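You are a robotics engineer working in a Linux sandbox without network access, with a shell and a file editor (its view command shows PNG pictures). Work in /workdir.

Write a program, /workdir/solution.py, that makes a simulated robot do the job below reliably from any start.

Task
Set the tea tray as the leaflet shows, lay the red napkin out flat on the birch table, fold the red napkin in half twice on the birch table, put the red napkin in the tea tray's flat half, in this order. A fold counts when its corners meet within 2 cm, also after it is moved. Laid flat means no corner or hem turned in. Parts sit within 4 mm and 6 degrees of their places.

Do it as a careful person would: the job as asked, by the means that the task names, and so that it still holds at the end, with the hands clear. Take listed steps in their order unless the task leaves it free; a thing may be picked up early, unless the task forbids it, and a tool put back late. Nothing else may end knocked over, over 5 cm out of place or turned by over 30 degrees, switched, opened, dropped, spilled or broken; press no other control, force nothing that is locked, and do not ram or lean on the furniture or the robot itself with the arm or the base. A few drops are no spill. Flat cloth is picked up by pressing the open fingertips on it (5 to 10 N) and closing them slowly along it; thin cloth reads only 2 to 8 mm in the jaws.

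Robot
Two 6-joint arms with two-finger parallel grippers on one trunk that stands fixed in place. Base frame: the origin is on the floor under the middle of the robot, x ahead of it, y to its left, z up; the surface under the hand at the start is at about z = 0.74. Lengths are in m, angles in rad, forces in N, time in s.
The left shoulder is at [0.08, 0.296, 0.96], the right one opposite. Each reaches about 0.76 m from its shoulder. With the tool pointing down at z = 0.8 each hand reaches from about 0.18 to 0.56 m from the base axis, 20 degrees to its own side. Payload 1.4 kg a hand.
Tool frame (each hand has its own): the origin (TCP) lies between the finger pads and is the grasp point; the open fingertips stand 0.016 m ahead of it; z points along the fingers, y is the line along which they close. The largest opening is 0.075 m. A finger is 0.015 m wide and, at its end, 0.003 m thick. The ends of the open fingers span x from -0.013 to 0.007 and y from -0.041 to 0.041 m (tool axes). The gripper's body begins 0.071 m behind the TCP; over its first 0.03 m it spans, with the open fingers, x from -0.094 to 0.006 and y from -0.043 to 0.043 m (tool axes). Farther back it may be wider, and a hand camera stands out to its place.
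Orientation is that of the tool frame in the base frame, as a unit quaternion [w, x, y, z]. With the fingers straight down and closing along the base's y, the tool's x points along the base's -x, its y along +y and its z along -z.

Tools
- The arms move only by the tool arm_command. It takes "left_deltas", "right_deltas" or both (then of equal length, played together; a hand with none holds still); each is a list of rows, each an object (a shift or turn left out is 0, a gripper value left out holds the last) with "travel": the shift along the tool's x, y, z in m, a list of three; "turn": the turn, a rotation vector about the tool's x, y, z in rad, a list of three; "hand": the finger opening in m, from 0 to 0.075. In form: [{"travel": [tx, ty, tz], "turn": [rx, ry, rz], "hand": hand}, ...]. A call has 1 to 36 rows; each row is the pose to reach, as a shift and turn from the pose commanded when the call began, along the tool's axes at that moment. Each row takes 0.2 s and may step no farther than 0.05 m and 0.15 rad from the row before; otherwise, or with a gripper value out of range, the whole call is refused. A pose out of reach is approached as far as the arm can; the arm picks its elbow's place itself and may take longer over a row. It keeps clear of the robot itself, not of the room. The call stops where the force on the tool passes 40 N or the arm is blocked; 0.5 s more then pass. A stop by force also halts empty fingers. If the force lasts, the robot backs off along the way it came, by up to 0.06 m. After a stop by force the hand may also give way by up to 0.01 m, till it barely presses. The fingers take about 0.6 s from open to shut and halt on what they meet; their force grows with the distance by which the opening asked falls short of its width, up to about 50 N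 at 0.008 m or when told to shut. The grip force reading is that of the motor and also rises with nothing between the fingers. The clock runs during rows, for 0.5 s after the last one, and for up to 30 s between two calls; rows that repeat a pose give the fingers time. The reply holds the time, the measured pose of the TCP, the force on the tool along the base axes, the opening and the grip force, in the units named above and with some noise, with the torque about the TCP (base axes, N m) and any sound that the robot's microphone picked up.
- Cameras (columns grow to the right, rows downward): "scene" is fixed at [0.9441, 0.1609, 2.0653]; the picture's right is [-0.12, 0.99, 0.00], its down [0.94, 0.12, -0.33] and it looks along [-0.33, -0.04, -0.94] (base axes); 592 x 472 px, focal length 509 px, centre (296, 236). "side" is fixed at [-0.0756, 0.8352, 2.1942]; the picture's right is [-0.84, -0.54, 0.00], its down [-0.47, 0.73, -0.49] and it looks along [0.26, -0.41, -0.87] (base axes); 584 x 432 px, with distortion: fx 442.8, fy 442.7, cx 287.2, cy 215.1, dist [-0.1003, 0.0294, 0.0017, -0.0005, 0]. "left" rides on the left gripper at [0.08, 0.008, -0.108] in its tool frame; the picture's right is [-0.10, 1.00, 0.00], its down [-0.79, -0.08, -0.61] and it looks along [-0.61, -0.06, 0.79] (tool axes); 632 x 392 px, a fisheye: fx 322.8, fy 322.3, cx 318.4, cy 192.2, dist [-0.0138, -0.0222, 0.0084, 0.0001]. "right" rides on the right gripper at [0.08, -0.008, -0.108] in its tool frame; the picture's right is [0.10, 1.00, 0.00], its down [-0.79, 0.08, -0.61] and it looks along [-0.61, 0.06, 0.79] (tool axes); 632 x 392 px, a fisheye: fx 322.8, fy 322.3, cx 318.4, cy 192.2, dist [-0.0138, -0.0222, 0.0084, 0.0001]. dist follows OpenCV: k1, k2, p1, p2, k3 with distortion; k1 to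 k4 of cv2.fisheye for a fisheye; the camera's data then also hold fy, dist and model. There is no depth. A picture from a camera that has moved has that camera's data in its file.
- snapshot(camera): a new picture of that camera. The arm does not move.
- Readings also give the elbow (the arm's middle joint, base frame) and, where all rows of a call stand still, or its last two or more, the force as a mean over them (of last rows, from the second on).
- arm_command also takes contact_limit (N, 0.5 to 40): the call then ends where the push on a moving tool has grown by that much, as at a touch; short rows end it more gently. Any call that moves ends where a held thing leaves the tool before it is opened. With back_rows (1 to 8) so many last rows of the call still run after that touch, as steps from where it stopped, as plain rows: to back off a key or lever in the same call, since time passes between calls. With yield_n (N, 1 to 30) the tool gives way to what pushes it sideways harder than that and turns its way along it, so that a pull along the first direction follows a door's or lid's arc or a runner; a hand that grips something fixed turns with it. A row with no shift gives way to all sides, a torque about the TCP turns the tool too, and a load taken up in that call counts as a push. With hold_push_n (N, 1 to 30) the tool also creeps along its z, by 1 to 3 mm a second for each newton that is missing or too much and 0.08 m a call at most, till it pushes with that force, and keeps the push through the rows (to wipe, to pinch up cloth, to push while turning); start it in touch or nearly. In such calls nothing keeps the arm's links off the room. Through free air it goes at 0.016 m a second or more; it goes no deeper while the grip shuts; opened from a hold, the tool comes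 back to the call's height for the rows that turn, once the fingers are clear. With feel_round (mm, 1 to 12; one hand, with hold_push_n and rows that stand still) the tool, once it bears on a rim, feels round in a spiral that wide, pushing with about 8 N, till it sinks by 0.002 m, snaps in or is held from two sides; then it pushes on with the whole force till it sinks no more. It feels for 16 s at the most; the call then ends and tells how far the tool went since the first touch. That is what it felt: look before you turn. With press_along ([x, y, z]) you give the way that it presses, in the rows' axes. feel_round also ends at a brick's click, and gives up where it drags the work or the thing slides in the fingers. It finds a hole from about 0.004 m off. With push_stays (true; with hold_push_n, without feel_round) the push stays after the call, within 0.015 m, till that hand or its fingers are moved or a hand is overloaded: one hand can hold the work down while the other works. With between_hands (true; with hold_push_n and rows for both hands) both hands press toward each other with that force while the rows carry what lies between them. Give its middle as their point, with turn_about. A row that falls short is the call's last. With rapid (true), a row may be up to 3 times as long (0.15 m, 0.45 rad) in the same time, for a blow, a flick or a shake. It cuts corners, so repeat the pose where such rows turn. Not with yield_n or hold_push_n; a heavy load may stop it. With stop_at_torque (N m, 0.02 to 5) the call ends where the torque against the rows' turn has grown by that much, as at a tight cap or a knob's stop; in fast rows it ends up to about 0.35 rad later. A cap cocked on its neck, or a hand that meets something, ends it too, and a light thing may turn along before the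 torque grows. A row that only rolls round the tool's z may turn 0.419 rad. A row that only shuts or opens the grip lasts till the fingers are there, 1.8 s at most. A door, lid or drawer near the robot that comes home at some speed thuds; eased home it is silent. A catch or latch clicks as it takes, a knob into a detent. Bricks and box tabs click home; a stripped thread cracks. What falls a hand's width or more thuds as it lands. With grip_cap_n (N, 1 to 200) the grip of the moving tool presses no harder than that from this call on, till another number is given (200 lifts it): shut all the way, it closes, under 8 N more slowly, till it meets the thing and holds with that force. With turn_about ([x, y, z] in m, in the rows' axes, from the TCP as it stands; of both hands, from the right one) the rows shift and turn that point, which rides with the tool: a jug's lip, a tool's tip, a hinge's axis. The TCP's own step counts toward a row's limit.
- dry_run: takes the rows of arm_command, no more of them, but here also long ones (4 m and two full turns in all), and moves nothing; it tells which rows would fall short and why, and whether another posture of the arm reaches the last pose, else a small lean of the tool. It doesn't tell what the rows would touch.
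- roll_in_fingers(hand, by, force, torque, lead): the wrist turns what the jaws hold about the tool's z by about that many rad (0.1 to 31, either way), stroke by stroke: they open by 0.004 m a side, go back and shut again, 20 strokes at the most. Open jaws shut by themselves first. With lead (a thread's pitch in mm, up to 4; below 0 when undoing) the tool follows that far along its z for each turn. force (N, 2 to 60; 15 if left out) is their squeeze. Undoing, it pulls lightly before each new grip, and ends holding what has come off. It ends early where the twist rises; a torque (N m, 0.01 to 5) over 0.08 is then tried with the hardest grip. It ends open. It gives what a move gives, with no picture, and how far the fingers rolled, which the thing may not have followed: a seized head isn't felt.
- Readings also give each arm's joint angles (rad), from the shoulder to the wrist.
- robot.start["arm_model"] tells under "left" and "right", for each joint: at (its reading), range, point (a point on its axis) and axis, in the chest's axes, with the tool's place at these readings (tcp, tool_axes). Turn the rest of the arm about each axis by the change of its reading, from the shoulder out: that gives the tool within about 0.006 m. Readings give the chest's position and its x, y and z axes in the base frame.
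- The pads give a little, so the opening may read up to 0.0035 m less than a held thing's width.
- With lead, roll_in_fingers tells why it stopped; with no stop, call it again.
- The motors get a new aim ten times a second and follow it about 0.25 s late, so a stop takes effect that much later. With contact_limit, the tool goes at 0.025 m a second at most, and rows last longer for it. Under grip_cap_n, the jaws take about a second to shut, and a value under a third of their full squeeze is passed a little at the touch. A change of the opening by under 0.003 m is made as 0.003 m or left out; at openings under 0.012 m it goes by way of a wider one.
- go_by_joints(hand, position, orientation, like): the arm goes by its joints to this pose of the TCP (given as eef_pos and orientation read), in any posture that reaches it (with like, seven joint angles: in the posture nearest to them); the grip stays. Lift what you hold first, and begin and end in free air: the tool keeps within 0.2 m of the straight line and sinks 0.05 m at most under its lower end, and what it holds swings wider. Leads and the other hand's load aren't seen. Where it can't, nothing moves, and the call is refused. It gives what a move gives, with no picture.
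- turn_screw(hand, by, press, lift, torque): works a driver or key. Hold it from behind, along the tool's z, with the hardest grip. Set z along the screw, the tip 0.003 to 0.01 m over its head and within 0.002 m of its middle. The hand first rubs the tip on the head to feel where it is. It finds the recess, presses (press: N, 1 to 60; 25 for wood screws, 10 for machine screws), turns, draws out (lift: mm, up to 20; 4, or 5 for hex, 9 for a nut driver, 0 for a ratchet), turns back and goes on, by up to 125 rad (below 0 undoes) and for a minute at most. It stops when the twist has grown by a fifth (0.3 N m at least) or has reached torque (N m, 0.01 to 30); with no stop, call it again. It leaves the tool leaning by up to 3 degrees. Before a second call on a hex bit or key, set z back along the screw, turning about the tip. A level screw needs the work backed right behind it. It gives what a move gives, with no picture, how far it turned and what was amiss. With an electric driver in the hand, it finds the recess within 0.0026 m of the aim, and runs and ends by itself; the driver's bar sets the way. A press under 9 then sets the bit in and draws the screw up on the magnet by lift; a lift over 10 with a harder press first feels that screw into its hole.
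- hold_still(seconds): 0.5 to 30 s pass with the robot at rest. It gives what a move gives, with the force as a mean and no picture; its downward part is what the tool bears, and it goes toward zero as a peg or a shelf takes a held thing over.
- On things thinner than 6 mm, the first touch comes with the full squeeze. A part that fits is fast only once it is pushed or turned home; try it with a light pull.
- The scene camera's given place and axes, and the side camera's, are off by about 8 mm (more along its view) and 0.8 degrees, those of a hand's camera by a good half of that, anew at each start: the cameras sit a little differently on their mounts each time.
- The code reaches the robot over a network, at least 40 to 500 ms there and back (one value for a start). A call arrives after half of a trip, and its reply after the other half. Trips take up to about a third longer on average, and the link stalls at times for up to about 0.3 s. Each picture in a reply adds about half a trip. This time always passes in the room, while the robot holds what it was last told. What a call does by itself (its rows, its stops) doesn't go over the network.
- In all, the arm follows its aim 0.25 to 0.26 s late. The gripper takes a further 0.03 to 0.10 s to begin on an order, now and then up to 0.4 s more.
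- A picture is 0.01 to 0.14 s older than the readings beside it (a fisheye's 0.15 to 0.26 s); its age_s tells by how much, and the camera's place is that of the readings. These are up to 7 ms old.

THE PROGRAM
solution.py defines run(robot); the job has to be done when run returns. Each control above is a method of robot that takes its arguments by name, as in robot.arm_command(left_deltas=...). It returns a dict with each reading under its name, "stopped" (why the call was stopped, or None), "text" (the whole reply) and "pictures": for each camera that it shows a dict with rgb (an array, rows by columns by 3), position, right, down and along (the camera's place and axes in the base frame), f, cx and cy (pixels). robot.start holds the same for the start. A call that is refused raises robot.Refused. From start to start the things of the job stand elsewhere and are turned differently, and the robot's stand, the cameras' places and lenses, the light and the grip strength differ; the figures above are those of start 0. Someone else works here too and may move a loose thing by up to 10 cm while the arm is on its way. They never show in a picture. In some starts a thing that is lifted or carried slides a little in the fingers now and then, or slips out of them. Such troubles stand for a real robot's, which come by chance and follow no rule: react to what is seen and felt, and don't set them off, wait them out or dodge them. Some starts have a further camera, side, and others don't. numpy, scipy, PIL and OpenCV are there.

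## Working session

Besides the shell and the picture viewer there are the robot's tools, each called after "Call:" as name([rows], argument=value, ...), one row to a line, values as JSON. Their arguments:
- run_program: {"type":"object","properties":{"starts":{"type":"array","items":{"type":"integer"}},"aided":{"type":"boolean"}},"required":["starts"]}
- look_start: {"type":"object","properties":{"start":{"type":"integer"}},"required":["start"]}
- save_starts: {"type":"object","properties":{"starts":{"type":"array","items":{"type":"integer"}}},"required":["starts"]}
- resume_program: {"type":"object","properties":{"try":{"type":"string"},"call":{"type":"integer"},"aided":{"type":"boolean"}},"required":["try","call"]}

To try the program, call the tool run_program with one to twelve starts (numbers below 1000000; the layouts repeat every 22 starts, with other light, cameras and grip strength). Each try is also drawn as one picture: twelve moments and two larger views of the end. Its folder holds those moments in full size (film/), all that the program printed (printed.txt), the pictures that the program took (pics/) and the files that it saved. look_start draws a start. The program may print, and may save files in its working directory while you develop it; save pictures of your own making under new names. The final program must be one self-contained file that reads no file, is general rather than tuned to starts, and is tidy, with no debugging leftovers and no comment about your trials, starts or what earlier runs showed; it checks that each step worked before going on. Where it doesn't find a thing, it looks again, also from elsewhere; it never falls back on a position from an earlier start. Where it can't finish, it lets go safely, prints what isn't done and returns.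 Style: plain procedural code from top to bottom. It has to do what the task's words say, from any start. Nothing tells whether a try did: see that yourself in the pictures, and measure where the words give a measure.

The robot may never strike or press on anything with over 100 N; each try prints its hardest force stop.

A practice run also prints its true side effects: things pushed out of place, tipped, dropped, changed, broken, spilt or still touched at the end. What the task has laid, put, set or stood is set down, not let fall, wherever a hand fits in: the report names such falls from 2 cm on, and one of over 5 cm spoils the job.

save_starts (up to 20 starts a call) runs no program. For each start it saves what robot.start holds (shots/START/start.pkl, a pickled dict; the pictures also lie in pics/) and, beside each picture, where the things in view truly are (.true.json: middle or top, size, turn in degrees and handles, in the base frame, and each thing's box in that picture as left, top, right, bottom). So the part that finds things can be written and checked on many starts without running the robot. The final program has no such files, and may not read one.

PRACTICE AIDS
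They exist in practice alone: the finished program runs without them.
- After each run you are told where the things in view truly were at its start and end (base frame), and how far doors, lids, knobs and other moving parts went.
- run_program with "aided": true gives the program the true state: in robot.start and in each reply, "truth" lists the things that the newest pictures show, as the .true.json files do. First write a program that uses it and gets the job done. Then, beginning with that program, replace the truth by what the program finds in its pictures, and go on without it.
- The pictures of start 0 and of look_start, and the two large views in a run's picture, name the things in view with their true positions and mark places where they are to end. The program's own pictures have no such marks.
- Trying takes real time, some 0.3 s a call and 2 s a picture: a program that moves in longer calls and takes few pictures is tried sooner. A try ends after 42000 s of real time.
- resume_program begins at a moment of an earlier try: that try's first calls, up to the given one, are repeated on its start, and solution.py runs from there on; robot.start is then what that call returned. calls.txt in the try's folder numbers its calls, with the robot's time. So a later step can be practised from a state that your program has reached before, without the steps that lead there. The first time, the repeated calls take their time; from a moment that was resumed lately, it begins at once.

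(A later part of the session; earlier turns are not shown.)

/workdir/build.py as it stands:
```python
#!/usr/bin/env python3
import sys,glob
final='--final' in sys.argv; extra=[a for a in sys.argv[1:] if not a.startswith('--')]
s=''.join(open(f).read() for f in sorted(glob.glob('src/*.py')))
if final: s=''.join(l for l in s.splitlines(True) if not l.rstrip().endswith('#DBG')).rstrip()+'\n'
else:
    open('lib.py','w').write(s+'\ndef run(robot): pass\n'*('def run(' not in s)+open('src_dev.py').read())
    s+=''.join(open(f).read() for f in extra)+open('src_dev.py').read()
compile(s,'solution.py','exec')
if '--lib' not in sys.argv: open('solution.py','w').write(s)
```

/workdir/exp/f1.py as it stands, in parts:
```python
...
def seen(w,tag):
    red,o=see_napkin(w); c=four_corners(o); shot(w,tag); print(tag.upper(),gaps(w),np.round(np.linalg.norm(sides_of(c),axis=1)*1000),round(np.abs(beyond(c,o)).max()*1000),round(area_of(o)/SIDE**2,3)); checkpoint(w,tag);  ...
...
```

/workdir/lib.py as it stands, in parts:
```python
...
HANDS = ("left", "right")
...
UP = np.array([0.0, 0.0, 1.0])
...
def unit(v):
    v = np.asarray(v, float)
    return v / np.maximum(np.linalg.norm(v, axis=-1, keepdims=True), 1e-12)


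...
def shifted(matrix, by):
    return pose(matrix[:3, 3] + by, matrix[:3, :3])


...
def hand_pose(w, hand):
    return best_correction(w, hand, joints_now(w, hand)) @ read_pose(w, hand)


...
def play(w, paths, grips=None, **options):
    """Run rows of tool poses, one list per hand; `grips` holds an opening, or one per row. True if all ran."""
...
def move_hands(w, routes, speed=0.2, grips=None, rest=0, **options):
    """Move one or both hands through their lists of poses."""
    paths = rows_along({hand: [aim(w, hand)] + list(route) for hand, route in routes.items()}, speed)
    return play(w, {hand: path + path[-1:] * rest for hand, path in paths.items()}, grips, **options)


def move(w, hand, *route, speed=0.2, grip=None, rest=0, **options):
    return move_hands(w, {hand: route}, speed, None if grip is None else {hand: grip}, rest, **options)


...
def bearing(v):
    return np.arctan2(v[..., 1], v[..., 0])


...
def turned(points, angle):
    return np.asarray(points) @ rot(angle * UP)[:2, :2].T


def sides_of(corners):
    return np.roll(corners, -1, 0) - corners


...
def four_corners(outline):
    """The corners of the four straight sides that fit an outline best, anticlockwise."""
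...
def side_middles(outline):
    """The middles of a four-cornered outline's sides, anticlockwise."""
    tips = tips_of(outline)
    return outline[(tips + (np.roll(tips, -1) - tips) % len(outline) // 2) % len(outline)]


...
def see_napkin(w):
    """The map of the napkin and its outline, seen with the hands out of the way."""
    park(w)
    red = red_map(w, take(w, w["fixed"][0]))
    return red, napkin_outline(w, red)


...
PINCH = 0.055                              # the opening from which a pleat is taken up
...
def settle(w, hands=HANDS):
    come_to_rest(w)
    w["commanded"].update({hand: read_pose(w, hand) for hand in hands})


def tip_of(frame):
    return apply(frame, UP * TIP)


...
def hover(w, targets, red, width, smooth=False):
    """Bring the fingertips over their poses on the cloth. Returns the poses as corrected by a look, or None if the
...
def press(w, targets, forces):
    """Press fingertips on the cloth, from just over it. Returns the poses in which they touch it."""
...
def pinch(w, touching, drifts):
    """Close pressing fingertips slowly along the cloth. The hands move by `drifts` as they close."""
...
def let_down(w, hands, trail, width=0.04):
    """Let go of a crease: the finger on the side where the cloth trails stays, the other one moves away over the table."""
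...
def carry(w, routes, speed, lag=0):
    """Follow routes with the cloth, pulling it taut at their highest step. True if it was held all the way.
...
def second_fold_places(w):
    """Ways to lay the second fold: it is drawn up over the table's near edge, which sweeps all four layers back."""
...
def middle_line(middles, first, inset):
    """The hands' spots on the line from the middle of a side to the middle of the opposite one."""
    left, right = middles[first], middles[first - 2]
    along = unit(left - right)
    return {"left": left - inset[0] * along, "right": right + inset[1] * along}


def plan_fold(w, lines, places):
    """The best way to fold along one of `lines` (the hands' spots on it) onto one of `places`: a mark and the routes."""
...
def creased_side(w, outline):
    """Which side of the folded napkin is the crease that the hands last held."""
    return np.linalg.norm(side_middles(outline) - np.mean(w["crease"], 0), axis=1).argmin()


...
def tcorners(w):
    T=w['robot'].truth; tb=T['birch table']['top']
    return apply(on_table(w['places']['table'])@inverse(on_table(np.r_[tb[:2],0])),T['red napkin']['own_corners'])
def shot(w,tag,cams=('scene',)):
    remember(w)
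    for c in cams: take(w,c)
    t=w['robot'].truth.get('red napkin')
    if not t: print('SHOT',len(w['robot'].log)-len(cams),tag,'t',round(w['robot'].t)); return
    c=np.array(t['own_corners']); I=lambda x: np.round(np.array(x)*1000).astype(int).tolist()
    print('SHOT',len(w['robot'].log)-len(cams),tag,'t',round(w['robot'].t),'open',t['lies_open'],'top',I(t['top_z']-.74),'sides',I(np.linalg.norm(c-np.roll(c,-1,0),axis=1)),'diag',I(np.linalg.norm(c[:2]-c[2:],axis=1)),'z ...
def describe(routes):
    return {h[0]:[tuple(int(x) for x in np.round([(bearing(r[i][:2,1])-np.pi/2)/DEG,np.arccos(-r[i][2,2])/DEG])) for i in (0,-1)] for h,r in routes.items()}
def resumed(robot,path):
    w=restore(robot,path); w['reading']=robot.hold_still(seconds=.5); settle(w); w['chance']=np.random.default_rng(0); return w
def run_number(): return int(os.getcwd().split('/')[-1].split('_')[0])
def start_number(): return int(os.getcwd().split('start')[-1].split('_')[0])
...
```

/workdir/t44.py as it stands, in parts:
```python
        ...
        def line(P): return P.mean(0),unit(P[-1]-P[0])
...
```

```bash
cd /workdir && cat src/e_cloth.py src_dev.py exp/f1.py exp/k4.py; cat dg.sh t55.py t61.py
```

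```text
# ---------------------------------------------------------------- seeing the napkin

CELL = 0.002                               # of the map on which the napkin is drawn, and between points of its outline
SIDE = 0.31                                # of the napkin


def map_axes(w):
    table = w["places"]["table"]
    return table[0] + np.arange(-0.48, 0.3, CELL), table[1] + np.arange(-0.68, 0.4, CELL)


def red_map(w, view, level=0.002):
    """A map of the table from a picture: 1 where it shows the napkin, -1 where something else, 0 where nothing."""
    tint = top_view(view, tints(w, view), *map_axes(w), level)
    shows = top_view(view, view["free"], *map_axes(w), level) > 0.99
    (xs, ys), (x, y, z) = map_axes(w), view["pose"][:3, 3]
    shows &= np.hypot(xs[:, None] - x, ys - y) < 2.5 * (z - TABLE_Z)
    return shows * np.where((tint[..., 0] > 0.27) & (tint[..., 1] > -0.08), 1, -1).astype(np.float32)


def smoothed(ring_of_points, reach):
    weights = np.hanning(2 * reach + 3)[1:-1]
    return sum(np.roll(ring_of_points, by - reach, 0) * weight for by, weight in enumerate(weights / weights.sum()))


def napkin_outline(w, red):
    """Evenly spaced points round the largest red patch of a map, anticlockwise."""
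    patches = cv2.morphologyEx(np.uint8(red > 0), cv2.MORPH_OPEN, np.ones((2, 2), np.uint8), anchor=(0, 0))
    patches = np.roll(patches, (1, 1), (0, 1))
    cells = max(cv2.findContours(patches, cv2.RETR_EXTERNAL, cv2.CHAIN_APPROX_NONE)[0], key=cv2.contourArea)[:, 0]
    xs, ys = map_axes(w)
    points = smoothed(np.c_[xs[cells[:, 1]], ys[cells[:, 0]]], 2)
    along = np.r_[0, np.cumsum(np.linalg.norm(np.diff(points, axis=0), axis=1))]
    return np.transpose([np.interp(np.arange(0, along[-1], CELL), along, values) for values in points.T])


def cross(a, b):
    return a[..., 0] * b[..., 1] - a[..., 1] * b[..., 0]


def bearing(v):
    return np.arctan2(v[..., 1], v[..., 0])


def toward(angle):
    return np.stack([np.cos(angle), np.sin(angle)], -1)


def wrapped(angle, period=2 * np.pi):
    return (angle + period / 2) % period - period / 2


def area_of(outline):
    return cross(outline, np.roll(outline, -1, 0)).sum() / 2


def corner_marks(outline):
    """How much each point of an outline looks like a corner of the napkin (0 to 1), and the way inward from it."""
    marks = 1
    for reach, angle, leeway in ((7, 100, 30), (14, 95, 28), (24, 92, 30)):
        ahead, behind = (unit(np.roll(outline, by, 0) - outline) for by in (-reach, reach))
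        inside = (bearing(behind) - bearing(ahead)) % (2 * np.pi)
        marks = marks / (1 + ((inside / DEG - angle) / leeway) ** 2)
    return marks, bearing(ahead) + inside / 2


def likely_corners(outline):
    """The indices of an outline's most corner-like points."""
    marks = corner_marks(outline)[0]
    return np.flatnonzero((marks >= np.max([np.roll(marks, by) for by in range(-12, 13)], 0)) & (marks > 0.02))


def likely_hems(outline):
    """Pairs of likely corners with a whole hem between them, anticlockwise, as (mark, first, second); the best first."""
    marks, hems = corner_marks(outline)[0], []
    for first in likely_corners(outline):
        for second in likely_corners(outline):
            hem = np.roll(outline, -first, 0)[:(second - first) % len(outline) + 1]
            length, span = len(hem) * CELL, np.linalg.norm(hem[-1] - hem[0])
            if 0.55 * SIDE < length < 1.15 * SIDE:
                notches = np.maximum(-wrapped(np.diff(bearing(np.diff(hem[::8], axis=0)))), 0).sum()
                doubt = ((length - 0.97 * SIDE) / 0.08) ** 2 + ((length - span) / 0.1) ** 2 + (notches / 0.7) ** 2
                hems.append((np.sqrt(marks[first] * marks[second]) / (1 + doubt), first, second))
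    return sorted(hems, reverse=True)


def turned(points, angle):
    return np.asarray(points) @ rot(angle * UP)[:2, :2].T


def sides_of(corners):
    return np.roll(corners, -1, 0) - corners


def beyond(corners, points):
    """How far points lie outside a polygon whose corners run anticlockwise (below 0: inside)."""
    return cross(points[:, None] - corners, unit(sides_of(corners))).max(1)


def four_corners(outline):
    """The corners of the four straight sides that fit an outline best, anticlockwise."""
    corners = cv2.boxPoints(cv2.minAreaRect(np.float32(outline))).astype(float)
    corners = corners[::int(np.sign(area_of(corners)))]

    def misfit(x):
        return np.r_[beyond(x.reshape(4, 2), outline), 0.1 * (x - corners.ravel())]

    return least_squares(misfit, corners.ravel(), loss="cauchy", f_scale=0.002).x.reshape(4, 2)


def tips_of(outline):
    """The indices of a four-cornered outline's corners, anticlockwise."""
    corners = four_corners(outline)
    ways = unit(sides_of(corners))
    return (outline @ (np.roll(ways, 1, 0) - ways).T).argmax(0)


def side_middles(outline):
    """The middles of a four-cornered outline's sides, anticlockwise."""
    tips = tips_of(outline)
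    return outline[(tips + (np.roll(tips, -1) - tips) % len(outline) // 2) % len(outline)]


def hems_of(outline):
    """A napkin's outline as edges to look for in pictures."""
    along = np.c_[unit(np.roll(outline, -2, 0) - np.roll(outline, 2, 0)), 0 * outline[:, 0]]
    return outline_of(np.c_[outline, 0 * outline[:, 0] + TABLE_Z + 0.002], along, np.cross(along, UP), (0, 0.7, 0.3))[::3]


def see_napkin(w):
    """The map of the napkin and its outline, seen with the hands out of the way."""
    park(w)
    red = red_map(w, take(w, w["fixed"][0]))
    return red, napkin_outline(w, red)

# ---- dev wrapper
import pickle, sys, os, traceback, time
np.set_printoptions(precision=4,suppress=True,linewidth=170)
class Logged:
    def __init__(s,robot): s.r=robot; s.start=robot.start; s.Refused=robot.Refused; s.log=[('start',{},dict(robot.start))]; s.truth={}; s.states={}; s.note(robot.start); s.t=0
    def note(s,r):
        for t in r.get('truth') or []: s.truth[t['name']]=t
        s.t=r.get('t',getattr(s,'t',0))
    def __getattr__(s,name):
        def call(**kw):
            r=getattr(s.r,name)(**kw); s.log.append((name,kw,r)); s.note(r)
            x=[l[:230] for l in r['text'].split('\n') if not l.startswith(('left_','right_','chest','t:','left joints allow','right joints allow','taken','stops so far','head pan'))]
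            if x: print('  !!',len(s.log)-1,r.get('t'),x[0][:32]+' (contact)' if 'changed by as much as was asked' in x[0] else x)
            return r
        return call
def checkpoint(w,tag):
    pickle.dump({k:v for k,v in w.items() if k!='robot'},open(f'w_{tag}.pkl','wb')); print('CHECKPOINT',tag,'call',len(w['robot'].log)-1,'t',w['robot'].t)
def remember(w):
    if hasattr(w['robot'],'states'): w['robot'].states[len(w['robot'].log)]=pickle.dumps({k:v for k,v in w.items() if k not in('robot','reading')})
def restore(robot,path):
    w=pickle.load(open(path,'rb')); w['robot']=robot; return w
def truth(w,name):
    t=getattr(w['robot'],'truth',{}).get(name)
    return t and ((t['centre'],t['tilt']) if name in PARTS else t)
def tcorners(w):
    T=w['robot'].truth; tb=T['birch table']['top']
    return apply(on_table(w['places']['table'])@inverse(on_table(np.r_[tb[:2],0])),T['red napkin']['own_corners'])
def shot(w,tag,cams=('scene',)):
    remember(w)
    for c in cams: take(w,c)
    t=w['robot'].truth.get('red napkin')
    if not t: print('SHOT',len(w['robot'].log)-len(cams),tag,'t',round(w['robot'].t)); return
    c=np.array(t['own_corners']); I=lambda x: np.round(np.array(x)*1000).astype(int).tolist()
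    print('SHOT',len(w['robot'].log)-len(cams),tag,'t',round(w['robot'].t),'open',t['lies_open'],'top',I(t['top_z']-.74),'sides',I(np.linalg.norm(c-np.roll(c,-1,0),axis=1)),'diag',I(np.linalg.norm(c[:2]-c[2:],axis=1)),'z',I(c[:,2]-.74),'w',I([opening(w,'left')*10,opening(w,'right')*10]))
def describe(routes):
    return {h[0]:[tuple(int(x) for x in np.round([(bearing(r[i][:2,1])-np.pi/2)/DEG,np.arccos(-r[i][2,2])/DEG])) for i in (0,-1)] for h,r in routes.items()}
def resumed(robot,path):
    w=restore(robot,path); w['reading']=robot.hold_still(seconds=.5); settle(w); w['chance']=np.random.default_rng(0); return w
def run_number(): return int(os.getcwd().split('/')[-1].split('_')[0])
def start_number(): return int(os.getcwd().split('start')[-1].split('_')[0])
_run=run
def run(robot):
    out=sys.stdout; sys.stdout=open('dbg.txt','w',buffering=1); robot=Logged(robot)
    try: _run(robot)
    except Exception: traceback.print_exc(file=sys.stdout); print('CRASH',traceback.format_exc()[-300:],file=out)
    finally:
        for e in robot.log:
            for p in (e[2].get('pictures') or {}).values():
                if isinstance(p.get('rgb'),np.ndarray): p['jpg']=None
        pickle.dump(robot.log,open('log.pkl','wb')); pickle.dump(robot.states,open('states.pkl','wb')); sys.stdout=out
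def gaps(w):
    c=tcorners(w); return ' '.join(f'{i}{j}:{int(np.linalg.norm(c[i]-c[j])*1000)}' for i in range(4) for j in range(i))
def seen(w,tag):
    red,o=see_napkin(w); c=four_corners(o); shot(w,tag); print(tag.upper(),gaps(w),np.round(np.linalg.norm(sides_of(c),axis=1)*1000),round(np.abs(beyond(c,o)).max()*1000),round(area_of(o)/SIDE**2,3)); checkpoint(w,tag); return red,o
def cloth(w,stage=0,kind=0):
    if stage<1:
        r=lay_flat(w); checkpoint(w,'flat'); print('RESULT',bool(r))
        if not r: return
    if stage<2:
        for _ in range(2):
            red,o=see_napkin(w)
            if area_of(o)<.9*SIDE**2 or first_fold(w,red,o): break
            print('FAILED fold1')
    if stage<3:
        for _ in range(2):
            red,o=seen(w,'fold1')
            if area_of(o)>.7*SIDE**2: return
            if area_of(o)<.45*SIDE**2 or second_fold(w,red,o): break
            print('FAILED fold2')
    for _ in range(2):
        red,o=seen(w,'fold2')
        if area_of(o)>.4*SIDE**2: return
        if put_in_tray(w,red,o,kind): break
        print('FAILED tray')
    take(w,'left'); seen(w,'tray')
def run_all(robot):
    w=make_world(robot); views=calibrate(w)
    try: set_tray(w,views)
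    except RuntimeError as e: print('PARTS FAILED',e)
    park(w); checkpoint(w,'parts'); cloth(w,0,[0,1,0,1,2][start_number()%5])
def begin(robot):
    w=make_world(robot); views=calibrate(w)
    for n in PARTS:
        t=robot.truth.get(n)
        if t: w['parts'][n]=pose(np.array(t['centre'])-UP*height(n)/2+np.r_[w['places']['table'][:2]-robot.truth['birch table']['top'][:2],0])
    return w
def cycle(w):
    r=lay_flat(w); checkpoint(w,'flat'); print('RESULT',bool(r))
    if not r: return False
    for _ in range(3):
        red,o=see_napkin(w)
        if area_of(o)<.9*SIDE**2 or first_fold(w,red,o): break
        print('FAILED fold1')
    for _ in range(3):
        red,o=seen(w,'fold1'); c=four_corners(o)
        if not .45<area_of(o)/SIDE**2<.55 or np.abs(beyond(c,o)).max()>.02: return True
        if second_fold(w,red,o): break
        print('FAILED fold2')
    seen(w,'fold2'); return True
def run(robot):
    w=begin(robot)
    if cycle(w) and w['robot'].t<900:
        for _ in range(2):
            red,o=see_napkin(w); a=area_of(o); c=four_corners(o); k=np.linalg.norm(c-w['crease'][0],axis=1).argmax()
            shake_out(w,red,c[k]+.06*unit(c[k-2]-c[k]))
            red,o=see_napkin(w); shot(w,'shaken')
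            if abs(area_of(o)/a-1)>.03 or np.abs(beyond(four_corners(o),o)).max()>.015: break
        cycle(w)
#!/bin/bash
# dg.sh RUN... : short dbg
for r in "$@"; do for d in runs/${r}*; do echo "== ${d#runs/}"; grep -v "CHECKPOINT\|  look\|cloth shift\|  above\|  press\|SHOT.* fold\|^FOLD1" $d/dbg.txt | sed "s/array//g; s/  */ /g; s/[(')]//g" | cut -c1-170; done; done
# t55.py RUN_startK,.. tags : hand picture or top view (true corners) at SHOTs
from dv import *
import sys,dv
ims=[];L=[]
def top(w,v,T,left,res=.0013):
    tb=w['places']['table']; xs=tb[0]+np.arange(0.02,-.45,-res); ys=tb[1]+np.arange(left,left-.47,-res)
    im=np.clip(top_view(v,v['rgb'],xs,ys,.004),0,255).astype(np.uint8).copy()
    P=lambda p:(int((ys[0]-p[1])/res),int((xs[0]-p[0])/res))
    if 'red napkin' in T:
        c=apply(on_table(tb)@inverse(on_table(np.r_[T['birch table']['top'][:2],0])),T['red napkin']['own_corners'])
        for i,p in enumerate(c):
            cv2.circle(im,P(p),2,(0,255,255),-1); cv2.putText(im,str(i),np.add(P(p),[(-12,-4),(4,-4),(4,12),(-12,12)][i]).tolist(),0,.45,(0,255,255),1)
    return im
for d in sum([sorted(glob.glob(f'runs/{r}*')) for r in sys.argv[1].split(',')],[]):
    run=d[5:]; log=load(run)
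    for l in open(d+'/dbg.txt'):
        if l.startswith('SHOT') and l.split()[2] in sys.argv[2].split(','):
            c=int(l.split()[1]); w=state(run,c); tag=l.split()[2]
            while c<len(log) and log[c][0]=='snapshot':
                v=view_at(w,log,c); c+=1
                if v['name'] in HANDS: im=cv2.resize(np.uint8(255*(v['rgb'][:,120:512]/255)**.75),(362,362),interpolation=cv2.INTER_AREA)
                else: im=top(w,v,v['truth'],.37 if tag=='tray' else -.03)
                ims.append(im); L.append(f'{run[:3]} {run[9:]} {tag}')
                if v['name'] not in HANDS: break
    dv._L.clear()
sheet(ims,'a',int(sys.argv[3]) if len(sys.argv)>3 else 4,float(sys.argv[4]) if len(sys.argv)>4 else 1,L)
# t61.py RUNS tags cols scale : enlarged middle of hand pictures at SHOTs
from dv import *
import sys,dv
ims=[];L=[]
for d in sum([sorted(glob.glob(f'runs/{r}*')) for r in sys.argv[1].split(',')],[]):
    run=d[5:]; log=load(run)
    for l in open(d+'/dbg.txt'):
        if l.startswith('SHOT') and l.split()[2] in sys.argv[2].split(','):
            c=int(l.split()[1]); tag=l.split()[2]
            while c<len(log) and log[c][0]=='snapshot':
                n=log[c][1]['camera']; im=log[c][2]['pictures'][n]['rgb']; c+=1
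                if n in HANDS:
                    im=im[50:230,198:438].astype(float); im=np.uint8(255*np.clip(im/np.percentile(im,99),0,1)**.8)
                    ims.append(cv2.resize(im,None,fx=2,fy=2,interpolation=cv2.INTER_CUBIC)); L.append(f'{run[:3]} {tag} {n[0]}')
    dv._L.clear()
sheet(ims,'a',int(sys.argv[3]),float(sys.argv[4]),L)
```

```bash
cd /workdir
for r in 094 095 096; do echo == $r; grep -v "CHECKPOINT\|  look" runs/${r}*/dbg.txt | sed "s/array//g; s/  */ /g; s/[(')]//g" | cut -c1-200; done
```

```text
== 094
0.06, 0.04, 0.007, 0.045
 fold 0.51 {l: [-58, 40, -73, 42], r: [-238, 30, -268, 41]}
 cloth shift left [ 2. -0.] 1.0 0.96
 cloth shift right [-0. 2.] 1.0 0.97
 above {l: [-0.6, 0.1, 10.1]}
 press {l: [ 0.1, -0.4, -2.3], 7.6, 0.2}
 press {l: [ 2.4, -1. , -3.2], 11.1, 0.5}
 press {l: [ 2.7, -1.8, -3.3], 12.6, 0.5}
 pinch {l: 0.0023, [ 4.4, -5.1, -0.9]}
SHOT 31 ridge t 358 open 0.42 top 78 sides [283, 7, 286, 6] diag [290, 279] z [1, 3, 1, 1] w [23, 448]
 ridge w 0.0023 0.0448 F 34.4 0.1 len [283. 286. 7. 6.] z [1. 3. 1. 1.]
SHOT 36 ridge t 363 open 0.41 top 79 sides [276, 8, 278, 5] diag [283, 271] z [1, 3, 1, 1] w [23, 448]
 off [-1. -0. -0.]
SHOT 41 took t 373 open 0.36 top 80 sides [233, 5, 236, 2] diag [238, 232] z [1, 3, 1, 1] w [23, 30]
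 took w 0.0023 0.003 F 34.7 17.1 len [233. 236. 5. 2.] z [1. 3. 1. 1.]
SHOT 43 up t 375 open 0.27 top 104 sides [175, 5, 176, 4] diag [180, 171] z [1, 2, 1, 1] w [23, 30]
 up w 0.0023 0.003 F 35.0 16.9 len [175. 176. 5. 4.] z [1. 2. 1. 1.]
SHOT 45 hang t 380 open 0.09 top 210 sides [18, 13, 4, 12] diag [11, 12] z [54, 61, 50, 50] w [23, 30]
SHOT 48 laid t 386 open 0.2 top 50 sides [5, 7, 9, 7] diag [10, 9] z [1, 3, 2, 1] w [23, 34]
 !! 52 390.8 [right hand out of reach, approached as far as the arm can: row 6 row 6: joint 4 at its end 1 is at the shoulder; short by 0.006 m and 0.0 rad]
SHOT 57 fold2 t 399 open 0.24 top 26 sides [7, 4, 8, 8] diag [11, 8] z [1, 3, 2, 1] w [749, 749]
FOLD2 10:7 20:10 21:4 30:8 31:8 32:8 [134. 159. 149. 152.] 4 0.229
 at [[8, 8], [4, 2], [0, 1], [0, 9]]
== 095
0.09, 0.035, 0.014, 0.045
 fold 0.51 {l: [-58, 40, -73, 42], r: [-238, 30, 90, 41]}
 cloth shift left [ 2. -0.] 1.0 0.96
 cloth shift right [-0. 2.] 1.0 0.96
 above {l: [-1.6, -0.3, 9.5]}
 press {l: [ 0.3, 0.2, -2. ], 8.0, 0.4}
 press {l: [ 2.2, 0. , -3.2], 11.8, 0.5}
 press {l: [ 2.1, -0.4, -3.2], 12.3, 0.4}
 pinch {l: 0.0023, [ 4.7, -3. , -0.8]}
SHOT 31 ridge t 358 open 0.36 top 109 sides [254, 8, 257, 6] diag [261, 250] z [1, 3, 1, 1] w [23, 448]
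 ridge w 0.0023 0.0448 F 38.4 0.1 len [254. 257. 8. 6.] z [1. 3. 1. 1.]
SHOT 36 ridge t 363 open 0.33 top 110 sides [236, 8, 240, 5] diag [244, 233] z [1, 3, 1, 1] w [23, 448]
 off [ 1. -0. -0.]
SHOT 41 took t 376 open 0.26 top 112 sides [182, 2, 179, 2] diag [180, 181] z [1, 2, 1, 1] w [23, 27]
 took w 0.0023 0.0027 F 38.1 20.1 len [182. 179. 2. 2.] z [1. 2. 1. 1.]
SHOT 43 up t 379 open 0.12 top 151 sides [99, 25, 73, 14] diag [83, 89] z [10, 7, 1, 1] w [23, 27]
 up w 0.0023 0.0027 F 38.2 20.3 len [99. 73. 25. 14.] z [10. 7. 1. 1.]
SHOT 45 hang t 384 open 0.1 top 224 sides [55, 35, 29, 12] diag [37, 48] z [77, 99, 79, 72] w [23, 27]
SHOT 48 laid t 390 open 0.16 top 63 sides [42, 53, 9, 16] diag [24, 46] z [1, 37, 7, 7] w [23, 27]
 !! 50 391.7 [right hand out of reach, approached as far as the arm can: row 5 row 5: joint 4 at its end 1 is at the shoulder; short by 0.004 m and 0.0 rad]
 !! 52 393.7 [right hand out of reach, approached as far as the arm can: row 2 row 2: joint 4 at its end 1 is at the shoulder; short by 0.011 m and 0.0 rad]
SHOT 58 fold2 t 407 open 0.25 top 44 sides [11, 22, 15, 15] diag [28, 10] z [1, 9, 2, 3] w [749, 749]
FOLD2 10:10 20:28 21:22 30:15 31:10 32:14 [151. 153. 153. 141.] 6 0.229
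 at [[-3, 28], [-3, 21], [-2, 0], [-7, 13]]
== 096
0.06, 0.04, 0.007, 0.045
 fold 0.4 {l: [-65, 40, -90, 48], r: [-245, 30, 90, 41]}
 cloth shift left [ 2. -0.] 0.99 0.9
 cloth shift right [-0. 2.] 1.0 0.93
 above {l: [ 0.5, -0.4, 11.6]}
 press {l: [ 0.4, -4.7, 2.1], 9.8, -0.0}
 press {l: [ 0.7, -5. , 1.4], 10.8, 0.0}
 press {l: [ 0.7, -5.1, 1.3], 10.8, 0.0}
 pinch {l: 0.0015, [ 1.7, -7. , -0.6]}
SHOT 31 ridge t 315 open 0.45 top 66 sides [296, 20, 312, 6] diag [314, 294] z [1, 8, 1, 1] w [15, 450]
 ridge w 0.0015 0.045 F 51.5 0.0 len [296. 312. 20. 6.] z [1. 8. 1. 1.]
SHOT 36 ridge t 321 open 0.45 top 67 sides [296, 20, 312, 5] diag [314, 293] z [1, 8, 1, 1] w [15, 450]
 off [-0. -1. -1.]
SHOT 41 took t 329 open 0.45 top 68 sides [273, 22, 309, 17] diag [294, 288] z [2, 8, 1, 2] w [15, 22]
 took w 0.0015 0.0022 F 51.4 14.5 len [273. 309. 22. 17.] z [2. 8. 1. 2.]
SHOT 43 up t 332 open 0.43 top 84 sides [223, 53, 303, 36] diag [273, 254] z [1, 7, 1, 2] w [15, 22]
 up w 0.0015 0.0022 F 51.4 14.5 len [223. 303. 53. 36.] z [1. 7. 1. 2.]
SHOT 45 hang t 336 open 0.13 top 191 sides [30, 179, 102, 109] diag [165, 134] z [35, 51, -44, 1] w [15, 22]
SHOT 48 laid t 341 open 0.3 top 34 sides [16, 140, 29, 142] diag [126, 155] z [1, 8, -29, -28] w [15, 22]
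 !! 52 345.5 [right hand out of reach, approached as far as the arm can: row 5 row 5: joint 4 at its end 1 is at the shoulder; short by 0.007 m and 0.0 rad]
SHOT 57 fold2 t 354 open 0.31 top 36 sides [17, 146, 29, 144] diag [131, 157] z [1, 8, -35, -29] w [750, 750]
FOLD2 10:16 20:131 21:146 30:143 31:156 32:29 [246. 154. 145. 251.] 34 0.306
 at [[-11, 7], [1, -2], [-64, 122], [-45, 143]]
```

```bash
cd /workdir && cat src/c_room.py | sed -n 150,246p; grep -n "^def " src/d_parts.py src/b_vision.py src/c_room.py
```

```text
def first_errors(w, hand, views):
    """Start an arm's errors from the camera poses that its pictures suggest one by one."""
    seen = []
    for view in views:
        view["free"] = free_area(w, view)
        start = rough_turn(w, view)

        def model(x):
            return start @ small_motion(x), room_outline(w["places"], start), []

        x, covariance, found = fit(np.zeros(6), np.r_[[0.02] * 3, [0.05] * 3], [(view, range(6), model)],
                                   (12, 9, 7, 5, 4, 3, 2))
        if agreement(found)[0] > 0.45:
            seen.append((view, start @ small_motion(x), np.sqrt(np.diag(covariance)) + np.r_[[0.005] * 3, [0.01] * 3]))
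    free = np.arange(15)

    def misfit(x):
        errors = np.r_[x, w["errors"][hand][15:]]
        gaps = [(inverse(camera) @ camera_pose(w, view, errors), sigma) for view, camera, sigma in seen]
        return np.concatenate([x / ARM_SIGMA[free]] + [np.r_[gap[:3, 3], rotvec(gap[:3, :3])] / s for gap, s in gaps])

    w["errors"][hand][free] = least_squares(misfit, np.zeros(15), x_scale=ARM_SIGMA[free], loss="soft_l1").x


def table_tint(w, views):
    """The colour that one camera gives the table top."""
    spots = grid((0.36, 0.02), (0.56, 0.02), (0, 1))
    spots = apply(on_table(w["places"]["table"]), spots[spots[:, 0] < 0])
    seen = [(view, project(view, spots)) for view in views]
    colours = [sample(view["rgb"], pixels)[sample(view["free"], pixels) > 0.99] for view, pixels in seen]
    return np.median(chroma(np.vstack(colours)), 0).astype(np.float32)


def reachable_look(w, hand, position, azimuth, lean):
    """A pose to look from: the one asked for, leaned farther out and drawn in as the arm needs."""
    position = np.array(position, float)
    for _ in range(12):
        for extra in (0, 5 * DEG, 10 * DEG, 15 * DEG):
            target = pose(position, tool(azimuth, lean + extra))
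            if joint_room(w, hand, target) > 0.08:
                return target
        position[:2] -= 0.02 * unit(position[:2] - w["arms"][hand]["base"][:2])
    return target


def park(w, hands=HANDS):
    """Take hands up and out to their own sides."""
    rests = {hand: pose((0.22, side * 0.46, 1.0), tool(side * 45 * DEG, 0)) for hand, side in zip(HANDS, (1, -1))}
    return go_high(w, {hand: rests[hand] for hand in hands}, OPEN, 0.92)


def calibration_poses(w):
    board, tray, table = (w["places"][name] for name in ("board", "tray", "table"))
    near, right = table[0] - TABLE[0], table[1] - TABLE[1]
    looks = {"left": [(board[0] - 0.065, board[1] + 0.17, 0.96, 15, -10), (board[0] - 0.065, board[1], 0.97, 0, -10),
                      (board[0] - 0.065, board[1] - 0.19, 0.96, -15, -10), (near + 0.15, board[1] - 0.25, 0.92, -60, 15),
                      (tray[0] - 0.08, tray[1] - 0.06, 0.9, 30, 10), (tray[0] - 0.02, tray[1] + 0.12, 0.88, 15, 30),
                      (tray[0] - 0.08, tray[1] + 0.22, 0.92, -35, 10)],
             "right": [(near + 0.1, board[1] - 0.35, 0.95, 60, 0), (near + 0.2, board[1] - 0.36, 0.89, 70, 25),
                       (near + 0.1, board[1] - 0.42, 0.92, 15, -10), (near + 0.04, right + 0.16, 0.95, -40, -15),
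                       (near + 0.2, right + 0.25, 0.9, 80, 15), (near + 0.03, right + 0.25, 0.98, 30, -10)]}
    return {hand: [reachable_look(w, hand, look[:3], look[3] * DEG, look[4] * DEG) for look in looks[hand]]
            for hand in HANDS}


def calibrate(w):
    """Find the furniture, and learn from it how the cameras and the arms differ from their readings."""
    park(w)
    for _ in range(3):
        fixed = [take(w, name) for name in w["fixed"]]
        w["places"] = {}
        for name in FURNITURE:
            w["places"][name], share = find_furniture(w, fixed[0], name)
            print(name, w["places"][name], share)  #DBG
        views, fingers = {}, []
        for hand, targets in calibration_poses(w).items():
            views[hand] = []
            for target in targets:
                move(w, hand, target, grip=OPEN, rest=2)
                views[hand].append(take(w, hand))
            park(w, [hand])
            fingers.append(finger_view(w, hand, views[hand]))
            first_errors(w, hand, views[hand])
        everything = fixed[:1] + views["left"] + views["right"]
        for view in everything:
            view["pose"] = camera_pose(w, view, w["errors"][view["name"]])
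        found = adjust(w, everything, fingers, (12, 9, 7, 5, 4, 3, 2, 2))
        shares = [agreement([one])[0] for one in found]
        print("calibration", np.round(shares, 2), w["places"], w["errors"])  #DBG
        if np.mean(shares) > 0.6 and min(shares[-2:]) > 0.5:
            views[fixed[0]["name"]] = fixed[:1]
            w["table tint"] = {name: table_tint(w, views[name]) for name in views}
            return views["left"][:3] + fixed[:1]
    raise RuntimeError("the table, the drying board and the tray could not be made out")

src/d_parts.py:24:def height(name):
src/d_parts.py:28:def widest(name):
src/d_parts.py:34:def part_outline(name, frame, eye):
src/d_parts.py:51:def drums_of(frames):
src/d_parts.py:55:def insert_drums(tray):
src/d_parts.py:60:def at_each(frames, points):
src/d_parts.py:65:def resting_poses(w, name, spots):
src/d_parts.py:85:def tint_share(w, view, name, frames):
src/d_parts.py:96:def outline_scores(view, name, frames, drums):
src/d_parts.py:115:def nudged(frame, x):
src/d_parts.py:119:def other_drums(w, name):
src/d_parts.py:123:def fit_part(w, name, views, start, sigma):
src/d_parts.py:137:def best_pose(w, name, views, frames, sigma=None, expected=None):
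src/d_parts.py:161:def free_poses(w, name, spots):
src/d_parts.py:171:def find_parts(w, views):
src/d_parts.py:184:def move_tray(w, place):
src/d_parts.py:191:def fit_room(w, view, start, marks):
src/d_parts.py:220:def look(w, hand, *marks):
src/d_parts.py:240:def search_tray(view, around):
src/d_parts.py:247:def near_poses(frame, shifts):
src/d_parts.py:253:def see_loose(w, view, name, within):
src/d_parts.py:264:def see_held(w, view):
src/d_parts.py:285:def goal_of(w, name):
src/d_parts.py:293:def see_seated(w, view, name):
src/d_parts.py:317:def hand_points(width):
src/d_parts.py:333:def clearance(w, points, but=()):
src/d_parts.py:346:def plate_clearance(points):
src/d_parts.py:351:def facing(frame, azimuth):
src/d_parts.py:357:def grip_of(name, lean):
src/d_parts.py:365:def wide_for(name):
src/d_parts.py:369:def rise_for(name):
src/d_parts.py:374:def best_azimuth(w, hand, name, frame, grip, rise, but):
src/d_parts.py:390:def stack_of(name):
src/d_parts.py:395:def plan_move(w, hand, name):
src/d_parts.py:408:def low_route(w, hand, target):
src/d_parts.py:431:def high_route(w, hand, target, level=TRAVEL_Z):
src/d_parts.py:442:def travel(w, hand, target, **options):
src/d_parts.py:449:def holds(w, hand):
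src/d_parts.py:453:def let_go(w, hand):
src/d_parts.py:461:def pick(w, hand, name):
src/d_parts.py:488:def put_aside(w, hand):
src/d_parts.py:510:def seat(w, hand, azimuth):
src/d_parts.py:538:def place(w, hand):
src/d_parts.py:563:def survey(w):
src/d_parts.py:573:def set_tray(w, views):
src/b_vision.py:4:def stated_pose(picture):
src/b_vision.py:9:def take(w, name):
src/b_vision.py:23:def camera_pose(w, view, errors):
src/b_vision.py:30:def lens(view, local):
src/b_vision.py:50:def project(view, points, camera=None):
src/b_vision.py:54:def sample(image, pixels):
src/b_vision.py:63:def box_corners(xs, ys, zs):
src/b_vision.py:67:def hand_solids(width):
src/b_vision.py:77:def paint_out(mask, view, camera, points):
src/b_vision.py:86:def free_area(w, view, fingers=True):
src/b_vision.py:118:def outline_of(points, along, outward, step):
src/b_vision.py:122:def edge(a, b, outward, step, count=24):
src/b_vision.py:126:def spokes(count):
src/b_vision.py:131:def ring(centre, radius, step, count=40):
src/b_vision.py:136:def placed(matrix, outline):
src/b_vision.py:141:def in_picture(view, camera, outline):
src/b_vision.py:150:def hidden(points, eye, drums):
src/b_vision.py:164:def step_strength(steps, expected):
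src/b_vision.py:170:def find_edges(image, pixels, normals, expected, reach):
src/b_vision.py:186:def fit(x, sigma, models, reaches, expected=None):
src/b_vision.py:218:def agreement(found):
src/b_vision.py:224:def match_scores(view, outline, candidates, blur, camera=None):
src/b_vision.py:237:def edge_maps(view, reach):
src/b_vision.py:249:def grid(*ranges):
src/b_vision.py:255:def top_view(view, image, xs, ys, height=0.0):
src/b_vision.py:262:def chroma(rgb):
src/b_vision.py:268:def tints(w, view):
src/c_room.py:16:def box_outline(half, height, eye, step, counts, inset):
src/c_room.py:27:def furniture_outline(name, eye):
src/c_room.py:43:def room_outline(places, camera, names=FURNITURE):
src/c_room.py:49:def search_furniture(view, name, around, ranges, blur):
src/c_room.py:62:def fit_furniture(view, name, place):
src/c_room.py:71:def find_furniture(w, view, name):
src/c_room.py:85:def finger_outline(width):
src/c_room.py:99:def finger_view(w, hand, views):
src/c_room.py:109:def rough_turn(w, view):
src/c_room.py:121:def adjust(w, views, fingers, reaches):
src/c_room.py:152:def first_errors(w, hand, views):
src/c_room.py:176:def table_tint(w, views):
src/c_room.py:185:def reachable_look(w, hand, position, azimuth, lean):
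src/c_room.py:197:def park(w, hands=HANDS):
src/c_room.py:203:def calibration_poses(w):
src/c_room.py:217:def calibrate(w):
```

```bash
cd /workdir && cat > exp/o5.py <<'E'
STATE={207:'054_start207',208:'054_start208',198:'054_start198',218:'054_start218',201:'054_start201'}
def tell(w,tag):
    c=tcorners(w); r=w['reading']; print(' ',tag,'w',r['left_width'],r['right_width'],'F',r['left_grip_force'],r['right_grip_force'],'len',np.round(np.linalg.norm([c[0]-c[1],c[2]-c[3],c[1]-c[2],c[0]-c[3]],axis=1)*1000),'z',np.round((c[:,2]-.74)*1000))
def report(w):
    red,o=seen(w,'fold2'); c=four_corners(o); k=np.linalg.norm(c-tcorners(w)[:,:2].mean(0),axis=1).argmin()
    print('  at',np.round(turned(tcorners(w)[:,:2]-c[k],-bearing(sides_of(c)[k]))*1000).astype(int).tolist())
    return red,o
def finish(w,routes,lag=0):
    done=carry(w,routes,.1,lag)
    w["crease"]=[tip_of(hand_pose(w,hand))[:2] for hand in HANDS]
    shot(w,'laid',HANDS)
    let_down(w,HANDS,(tip_of(routes["left"][-2])-tip_of(routes["left"][-1]))[:2])
    return report(w)
def ridge(w,red,o,cin,force,high,inset,level,wide):
    mid=side_middles(o); k=creased_side(w,o); line=middle_line(mid,k,(cin,inset))
    mark,routes=plan_fold(w,[line],second_fold_places(w)); print('  fold',round(mark,2),routes and describe(routes))
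    e=np.r_[unit(line['right']-line['left']),0]; span=np.linalg.norm(line['right']-line['left'])
    T=hover(w,{h:r[0] for h,r in routes.items()},red,PINCH,True)
    move(w,'right',shifted(T['right'],.06*UP+.03*e),speed=.08,grip=wide)
    touch=press(w,{'left':T['left']},{'left':force}); shot(w,'pressed',['left'])
    print('  C at',round(float((tip_of(hand_pose(w,'left'))[:2]-mid[k])@e[:2]*1000),1))
    pinch(w,touch,{'left':0*UP})
    toward_h=span-np.sqrt(span**2-(high-level)**2)
    move(w,'left',shifted(T['left'],high*UP+.5*toward_h*e),speed=.05,rest=2); shot(w,'ridge',['right']); tell(w,'ridge')
    G=shifted(T['right'],level*UP-.5*toward_h*e)
    move(w,'right',shifted(G,.03*UP+.01*e),shifted(G,.004*UP),speed=.05); settle(w,['right']); move(w,'right',G,speed=.03,rest=2)
    for x in (wide/2,.01,0,0): play(w,{'right':[G]},{'right':x})
    shot(w,'took',['right']); tell(w,'took')
    move_hands(w,{h:[shifted(T[h],(high+.005)*UP)] for h in HANDS},.05,rest=1)
    finish(w,{h:[r[0]]+r[1+(high>.05):] for h,r in routes.items()})
def run(robot):
    w=resumed(robot,'/workdir/runs/%s/w_fold1.pkl'%STATE[start_number()])
    red,o=see_napkin(w)
    a={97:(.003,10,.055,.04,.007,.045),98:(.003,10,.055,.04,.007,.045),99:(.003,10,.05,.035,.006,.045)}[run_number()]; print(a)
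    ridge(w,red,o,*a)
E
./build.py exp/f1.py exp/o5.py
```

```text
(no output)
```

Call:
resume_program(try="054_start207", call=155, aided=true)

```text
start 207: the program ran to its end; ended at 350 s after 58 calls; force stops 0; side effects: none; picture: runs/097_start207/film.png
truly, at the start (base frame, m): wooden tea tray middle [0.502, 0.376, 0.751], turned -91.0 degrees; tea cup middle [0.284, 0.558, 0.784], turned 169.0 degrees; mint tea tin middle [0.285, 0.292, 0.778], turned 147.0 degrees; sugar pot middle [0.276, 0.215, 0.77], turned 24.0 degrees; tea infuser middle [0.315, 0.46, 0.775], turned -90.0 degrees; cup lid middle [0.266, 0.382, 0.761], turned -172.0 degrees; sugar pot lid middle [0.315, 0.127, 0.757], turned -90.0 degrees; red napkin middle [0.469, -0.253, 0.758], its own corners [[0.477, -0.165, 0.764], [0.503, -0.249, 0.741], [0.531, -0.391, 0.741], [0.34, -0.208, 0.741]], 36% lying open; birch table top [0.63, 0.17, 0.74], turned -90.0 degrees; tea tray's flat half top [0.501, 0.3, 0.745], turned -91.0 degrees; drying board middle [0.315, 0.34, 0.744], turned -90.0 degrees
truly, at the end (base frame, m): wooden tea tray middle [0.502, 0.376, 0.751], turned -91.0 degrees; tea cup middle [0.284, 0.558, 0.784], turned 169.0 degrees; mint tea tin middle [0.285, 0.292, 0.778], turned 147.0 degrees; sugar pot middle [0.276, 0.215, 0.77], turned 24.0 degrees; tea infuser middle [0.315, 0.46, 0.775], turned -90.0 degrees; cup lid middle [0.266, 0.382, 0.761], turned -172.0 degrees; sugar pot lid middle [0.315, 0.127, 0.757], turned -90.0 degrees; red napkin middle [0.395, -0.175, 0.741], its own corners [[0.569, -0.17, 0.742], [0.29, -0.305, 0.748], [0.283, -0.308, 0.741], [0.566, -0.171, 0.741]], 52% lying open; birch table top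 [0.63, 0.17, 0.74], turned -90.0 degrees; tea tray's flat half top [0.501, 0.3, 0.745], turned -91.0 degrees; moisture meter middle [0.25, -0.617, 0.91], turned 90.0 degrees; copper watering jug middle [0.038, -0.681, 0.962], turned -70.0 degrees; drying board middle [0.315, 0.34, 0.744], turned -90.0 degrees; seedling tray middle [0.52, -0.66, 0.934], turned 90.0 degrees; soaking bowl middle [-0.17, -0.63, 0.928], turned 90.0 degrees
```

Call:
resume_program(try="054_start198", call=145, aided=true)

```text
start 198: the program ran to its end; ended at 411 s after 55 calls; force stops 0; side effects: none; picture: runs/098_start198/film.png
truly, at the start (base frame, m): wooden tea tray middle [0.516, 0.351, 0.751], turned -86.0 degrees; tea cup middle [0.338, 0.543, 0.784], turned 59.0 degrees; mint tea tin middle [0.294, 0.283, 0.778], turned -112.0 degrees; sugar pot middle [0.341, 0.213, 0.77], turned 107.0 degrees; tea infuser middle [0.315, 0.46, 0.775], turned -90.0 degrees; cup lid middle [0.315, 0.37, 0.763], turned -90.0 degrees; sugar pot lid middle [0.285, 0.121, 0.757], turned -139.0 degrees; red napkin middle [0.42, -0.223, 0.756], its own corners [[0.445, -0.117, 0.765], [0.452, -0.228, 0.741], [0.47, -0.364, 0.75], [0.321, -0.165, 0.741]], 35% lying open; birch table top [0.63, 0.17, 0.74], turned -90.0 degrees; tea tray's flat half top [0.522, 0.274, 0.745], turned -86.0 degrees; drying board middle [0.315, 0.34, 0.744], turned -90.0 degrees
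truly, at the end (base frame, m): wooden tea tray middle [0.516, 0.351, 0.751], turned -86.0 degrees; tea cup middle [0.338, 0.543, 0.784], turned 59.0 degrees; mint tea tin middle [0.294, 0.283, 0.778], turned -112.0 degrees; sugar pot middle [0.341, 0.213, 0.77], turned 107.0 degrees; tea infuser middle [0.315, 0.46, 0.775], turned -90.0 degrees; cup lid middle [0.315, 0.37, 0.763], turned -90.0 degrees; sugar pot lid middle [0.285, 0.121, 0.757], turned -139.0 degrees; red napkin middle [0.473, -0.066, 0.742], its own corners [[0.639, -0.023, 0.742], [0.4, -0.211, 0.748], [0.39, -0.219, 0.741], [0.64, -0.033, 0.741]], 51% lying open; birch table top [0.63, 0.17, 0.74], turned -90.0 degrees; tea tray's flat half top [0.522, 0.274, 0.745], turned -86.0 degrees; moisture meter middle [0.25, -0.617, 0.91], turned 90.0 degrees; copper watering jug middle [0.038, -0.681, 0.962], turned -70.0 degrees; drying board middle [0.315, 0.34, 0.744], turned -90.0 degrees; seedling tray middle [0.52, -0.66, 0.934], turned 90.0 degrees; soaking bowl middle [-0.17, -0.63, 0.928], turned 90.0 degrees
```

Call:
resume_program(try="054_start208", call=170, aided=true)

```text
start 208: the program ran to its end; ended at 399 s after 58 calls; force stops 0; side effects: none; picture: runs/099_start208/film.png
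truly, at the start (base frame, m): wooden tea tray middle [0.51, 0.38, 0.751], turned -90.0 degrees; tea cup middle [0.261, 0.623, 0.781], turned 161.0 degrees; mint tea tin middle [0.265, 0.33, 0.776], turned 120.0 degrees; sugar pot middle [0.368, 0.233, 0.767], turned -83.0 degrees; tea infuser middle [0.371, 0.626, 0.772], turned -72.0 degrees; cup lid middle [0.267, 0.42, 0.761], turned 122.0 degrees; sugar pot lid middle [0.294, 0.174, 0.757], turned -114.0 degrees; red napkin middle [0.37, -0.21, 0.757], its own corners [[0.397, -0.118, 0.757], [0.402, -0.218, 0.741], [0.412, -0.364, 0.741], [0.248, -0.178, 0.741]], 37% lying open; birch table top [0.63, 0.22, 0.74], turned -90.0 degrees; tea tray's flat half top [0.51, 0.304, 0.745], turned -90.0 degrees; drying board middle [0.315, 0.39, 0.744], turned -90.0 degrees
truly, at the end (base frame, m): wooden tea tray middle [0.51, 0.38, 0.751], turned -90.0 degrees; tea cup middle [0.261, 0.623, 0.781], turned 161.0 degrees; mint tea tin middle [0.265, 0.33, 0.776], turned 120.0 degrees; sugar pot middle [0.368, 0.233, 0.767], turned -83.0 degrees; tea infuser middle [0.371, 0.626, 0.772], turned -72.0 degrees; cup lid middle [0.267, 0.42, 0.761], turned 122.0 degrees; sugar pot lid middle [0.294, 0.174, 0.757], turned -114.0 degrees; red napkin middle [0.457, -0.133, 0.741], its own corners [[0.63, -0.11, 0.741], [0.368, -0.273, 0.742], [0.361, -0.276, 0.741], [0.627, -0.116, 0.741]], 53% lying open; birch table top [0.63, 0.22, 0.74], turned -90.0 degrees; tea tray's flat half top [0.51, 0.304, 0.745], turned -90.0 degrees; moisture meter middle [0.25, -0.567, 0.91], turned 90.0 degrees; copper watering jug middle [0.038, -0.631, 0.962], turned -70.0 degrees; drying board middle [0.315, 0.39, 0.744], turned -90.0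 degrees; seedling tray middle [0.52, -0.61, 0.934], turned 90.0 degrees; soaking bowl middle [-0.17, -0.58, 0.928], turned 90.0 degrees
```

```bash
cd /workdir && ./dg.sh 097 098 099; python3 t55.py 097,098,099 pressed,ridge,took,fold2 4 .8
```

```text
== 097_start207
0.003, 10, 0.055, 0.04, 0.007, 0.045
 fold 0.54 {l: [-65, 30, -90, 48], r: [-65, 30, -90, 36]}
SHOT 21 pressed t 300 open 0.52 top 14 sides [310, 11, 314, 3] diag [318, 306] z [2, 8, 1, 1] w [546, 450]
 C at 3.2
 pinch {l: 0.0, [-2.4, 1.1, -0.9]}
SHOT 32 ridge t 311 open 0.52 top 10 sides [310, 10, 314, 3] diag [318, 307] z [2, 8, 1, 1] w [0, 450]
 ridge w 0.0 0.045 F 39.9 0.0 len [310. 314. 10. 3.] z [2. 8. 1. 1.]
SHOT 41 took t 320 open 0.52 top 10 sides [310, 10, 314, 3] diag [318, 307] z [2, 8, 1, 1] w [0, 0]
 took w 0.0 0.0 F 39.4 39.0 len [310. 314. 10. 3.] z [2. 8. 1. 1.]
SHOT 44 hang t 327 open 0.52 top 10 sides [310, 10, 314, 3] diag [318, 307] z [2, 8, 1, 1] w [0, 0]
SHOT 47 laid t 332 open 0.52 top 10 sides [310, 10, 314, 3] diag [318, 307] z [2, 8, 1, 1] w [0, 0]
FOLD2 10:310 20:317 21:10 30:3 31:306 32:314 [150. 319. 160. 310.] 7 0.506
 at [[4, -2], [9, 308], [9, 316], [5, 1]]
== 098_start198
0.003, 10, 0.055, 0.04, 0.007, 0.045
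 fold 0.51 {l: [-53, 40, -73, 42], r: [-233, 30, 90, 41]}
SHOT 20 pressed t 356 open 0.51 top 16 sides [304, 15, 312, 10] diag [317, 299] z [2, 8, 1, 1] w [548, 448]
 C at 3.7
 pinch {l: 0.0, [-1. , 1.3, -1.5]}
SHOT 31 ridge t 370 open 0.51 top 16 sides [304, 15, 312, 10] diag [317, 299] z [2, 8, 1, 1] w [0, 448]
 ridge w 0.0 0.0448 F 39.3 0.0 len [304. 312. 15. 10.] z [2. 8. 1. 1.]
SHOT 40 took t 381 open 0.51 top 16 sides [304, 15, 312, 10] diag [317, 299] z [2, 8, 1, 1] w [0, 0]
 took w 0.0 0.0 F 38.4 39.1 len [304. 312. 15. 10.] z [2. 8. 1. 1.]
SHOT 43 hang t 389 open 0.51 top 16 sides [304, 15, 312, 10] diag [317, 299] z [2, 8, 1, 1] w [0, 0]
SHOT 46 laid t 395 open 0.51 top 16 sides [304, 15, 312, 10] diag [317, 299] z [2, 8, 1, 1] w [0, 0]
 !! 50 401.0 [right hand out of reach, approached as far as the arm can: row 6 row 6: joint 4 at its end 1 is at the shoulder; short by 0.006 m and 0.0 rad]
FOLD2 10:304 20:316 21:14 30:10 31:298 32:311 [154. 315. 152. 307.] 7 0.494
 at [[14, -3], [19, 302], [20, 314], [5, 3]]
== 099_start208
0.003, 10, 0.05, 0.035, 0.006, 0.045
 fold 0.66 {l: [-58, 30, -90, 41], r: [-238, 30, 90, 41]}
SHOT 21 pressed t 345 open 0.53 top 5 sides [309, 8, 310, 7] diag [316, 303] z [1, 2, 1, 1] w [547, 448]
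 C at 2.6
 !! 27 351.3 [stopped in row 1 left hand: the held thing left the tool; the commanded pose is now the measured one]
 pinch {l: 0.0, [ 0.1, 4. , -0.9]}
SHOT 32 ridge t 357 open 0.53 top 5 sides [309, 8, 310, 7] diag [316, 303] z [1, 2, 1, 1] w [0, 448]
 ridge w 0.0 0.0448 F 41.2 0.1 len [309. 310. 8. 7.] z [1. 2. 1. 1.]
SHOT 42 took t 367 open 0.53 top 5 sides [309, 8, 310, 7] diag [316, 303] z [1, 2, 1, 1] w [0, 0]
 took w 0.0 0.0 F 40.9 41.0 len [309. 310. 8. 7.] z [1. 2. 1. 1.]
SHOT 45 hang t 375 open 0.53 top 5 sides [309, 8, 310, 7] diag [316, 303] z [1, 2, 1, 1] w [0, 0]
SHOT 48 laid t 380 open 0.53 top 5 sides [309, 8, 310, 7] diag [316, 303] z [1, 2, 1, 1] w [0, 0]
 !! 52 384.3 [left hand out of reach, approached as far as the arm can: row 5 row 5: joint 4 at its end 1 is at the shoulder; short by 0.012 m and 0.0 rad]
FOLD2 10:308 20:316 21:7 30:6 31:302 32:310 [154. 313. 154. 314.] 3 0.503
 at [[2, -4], [1, 305], [2, 312], [-2, 2]]
```

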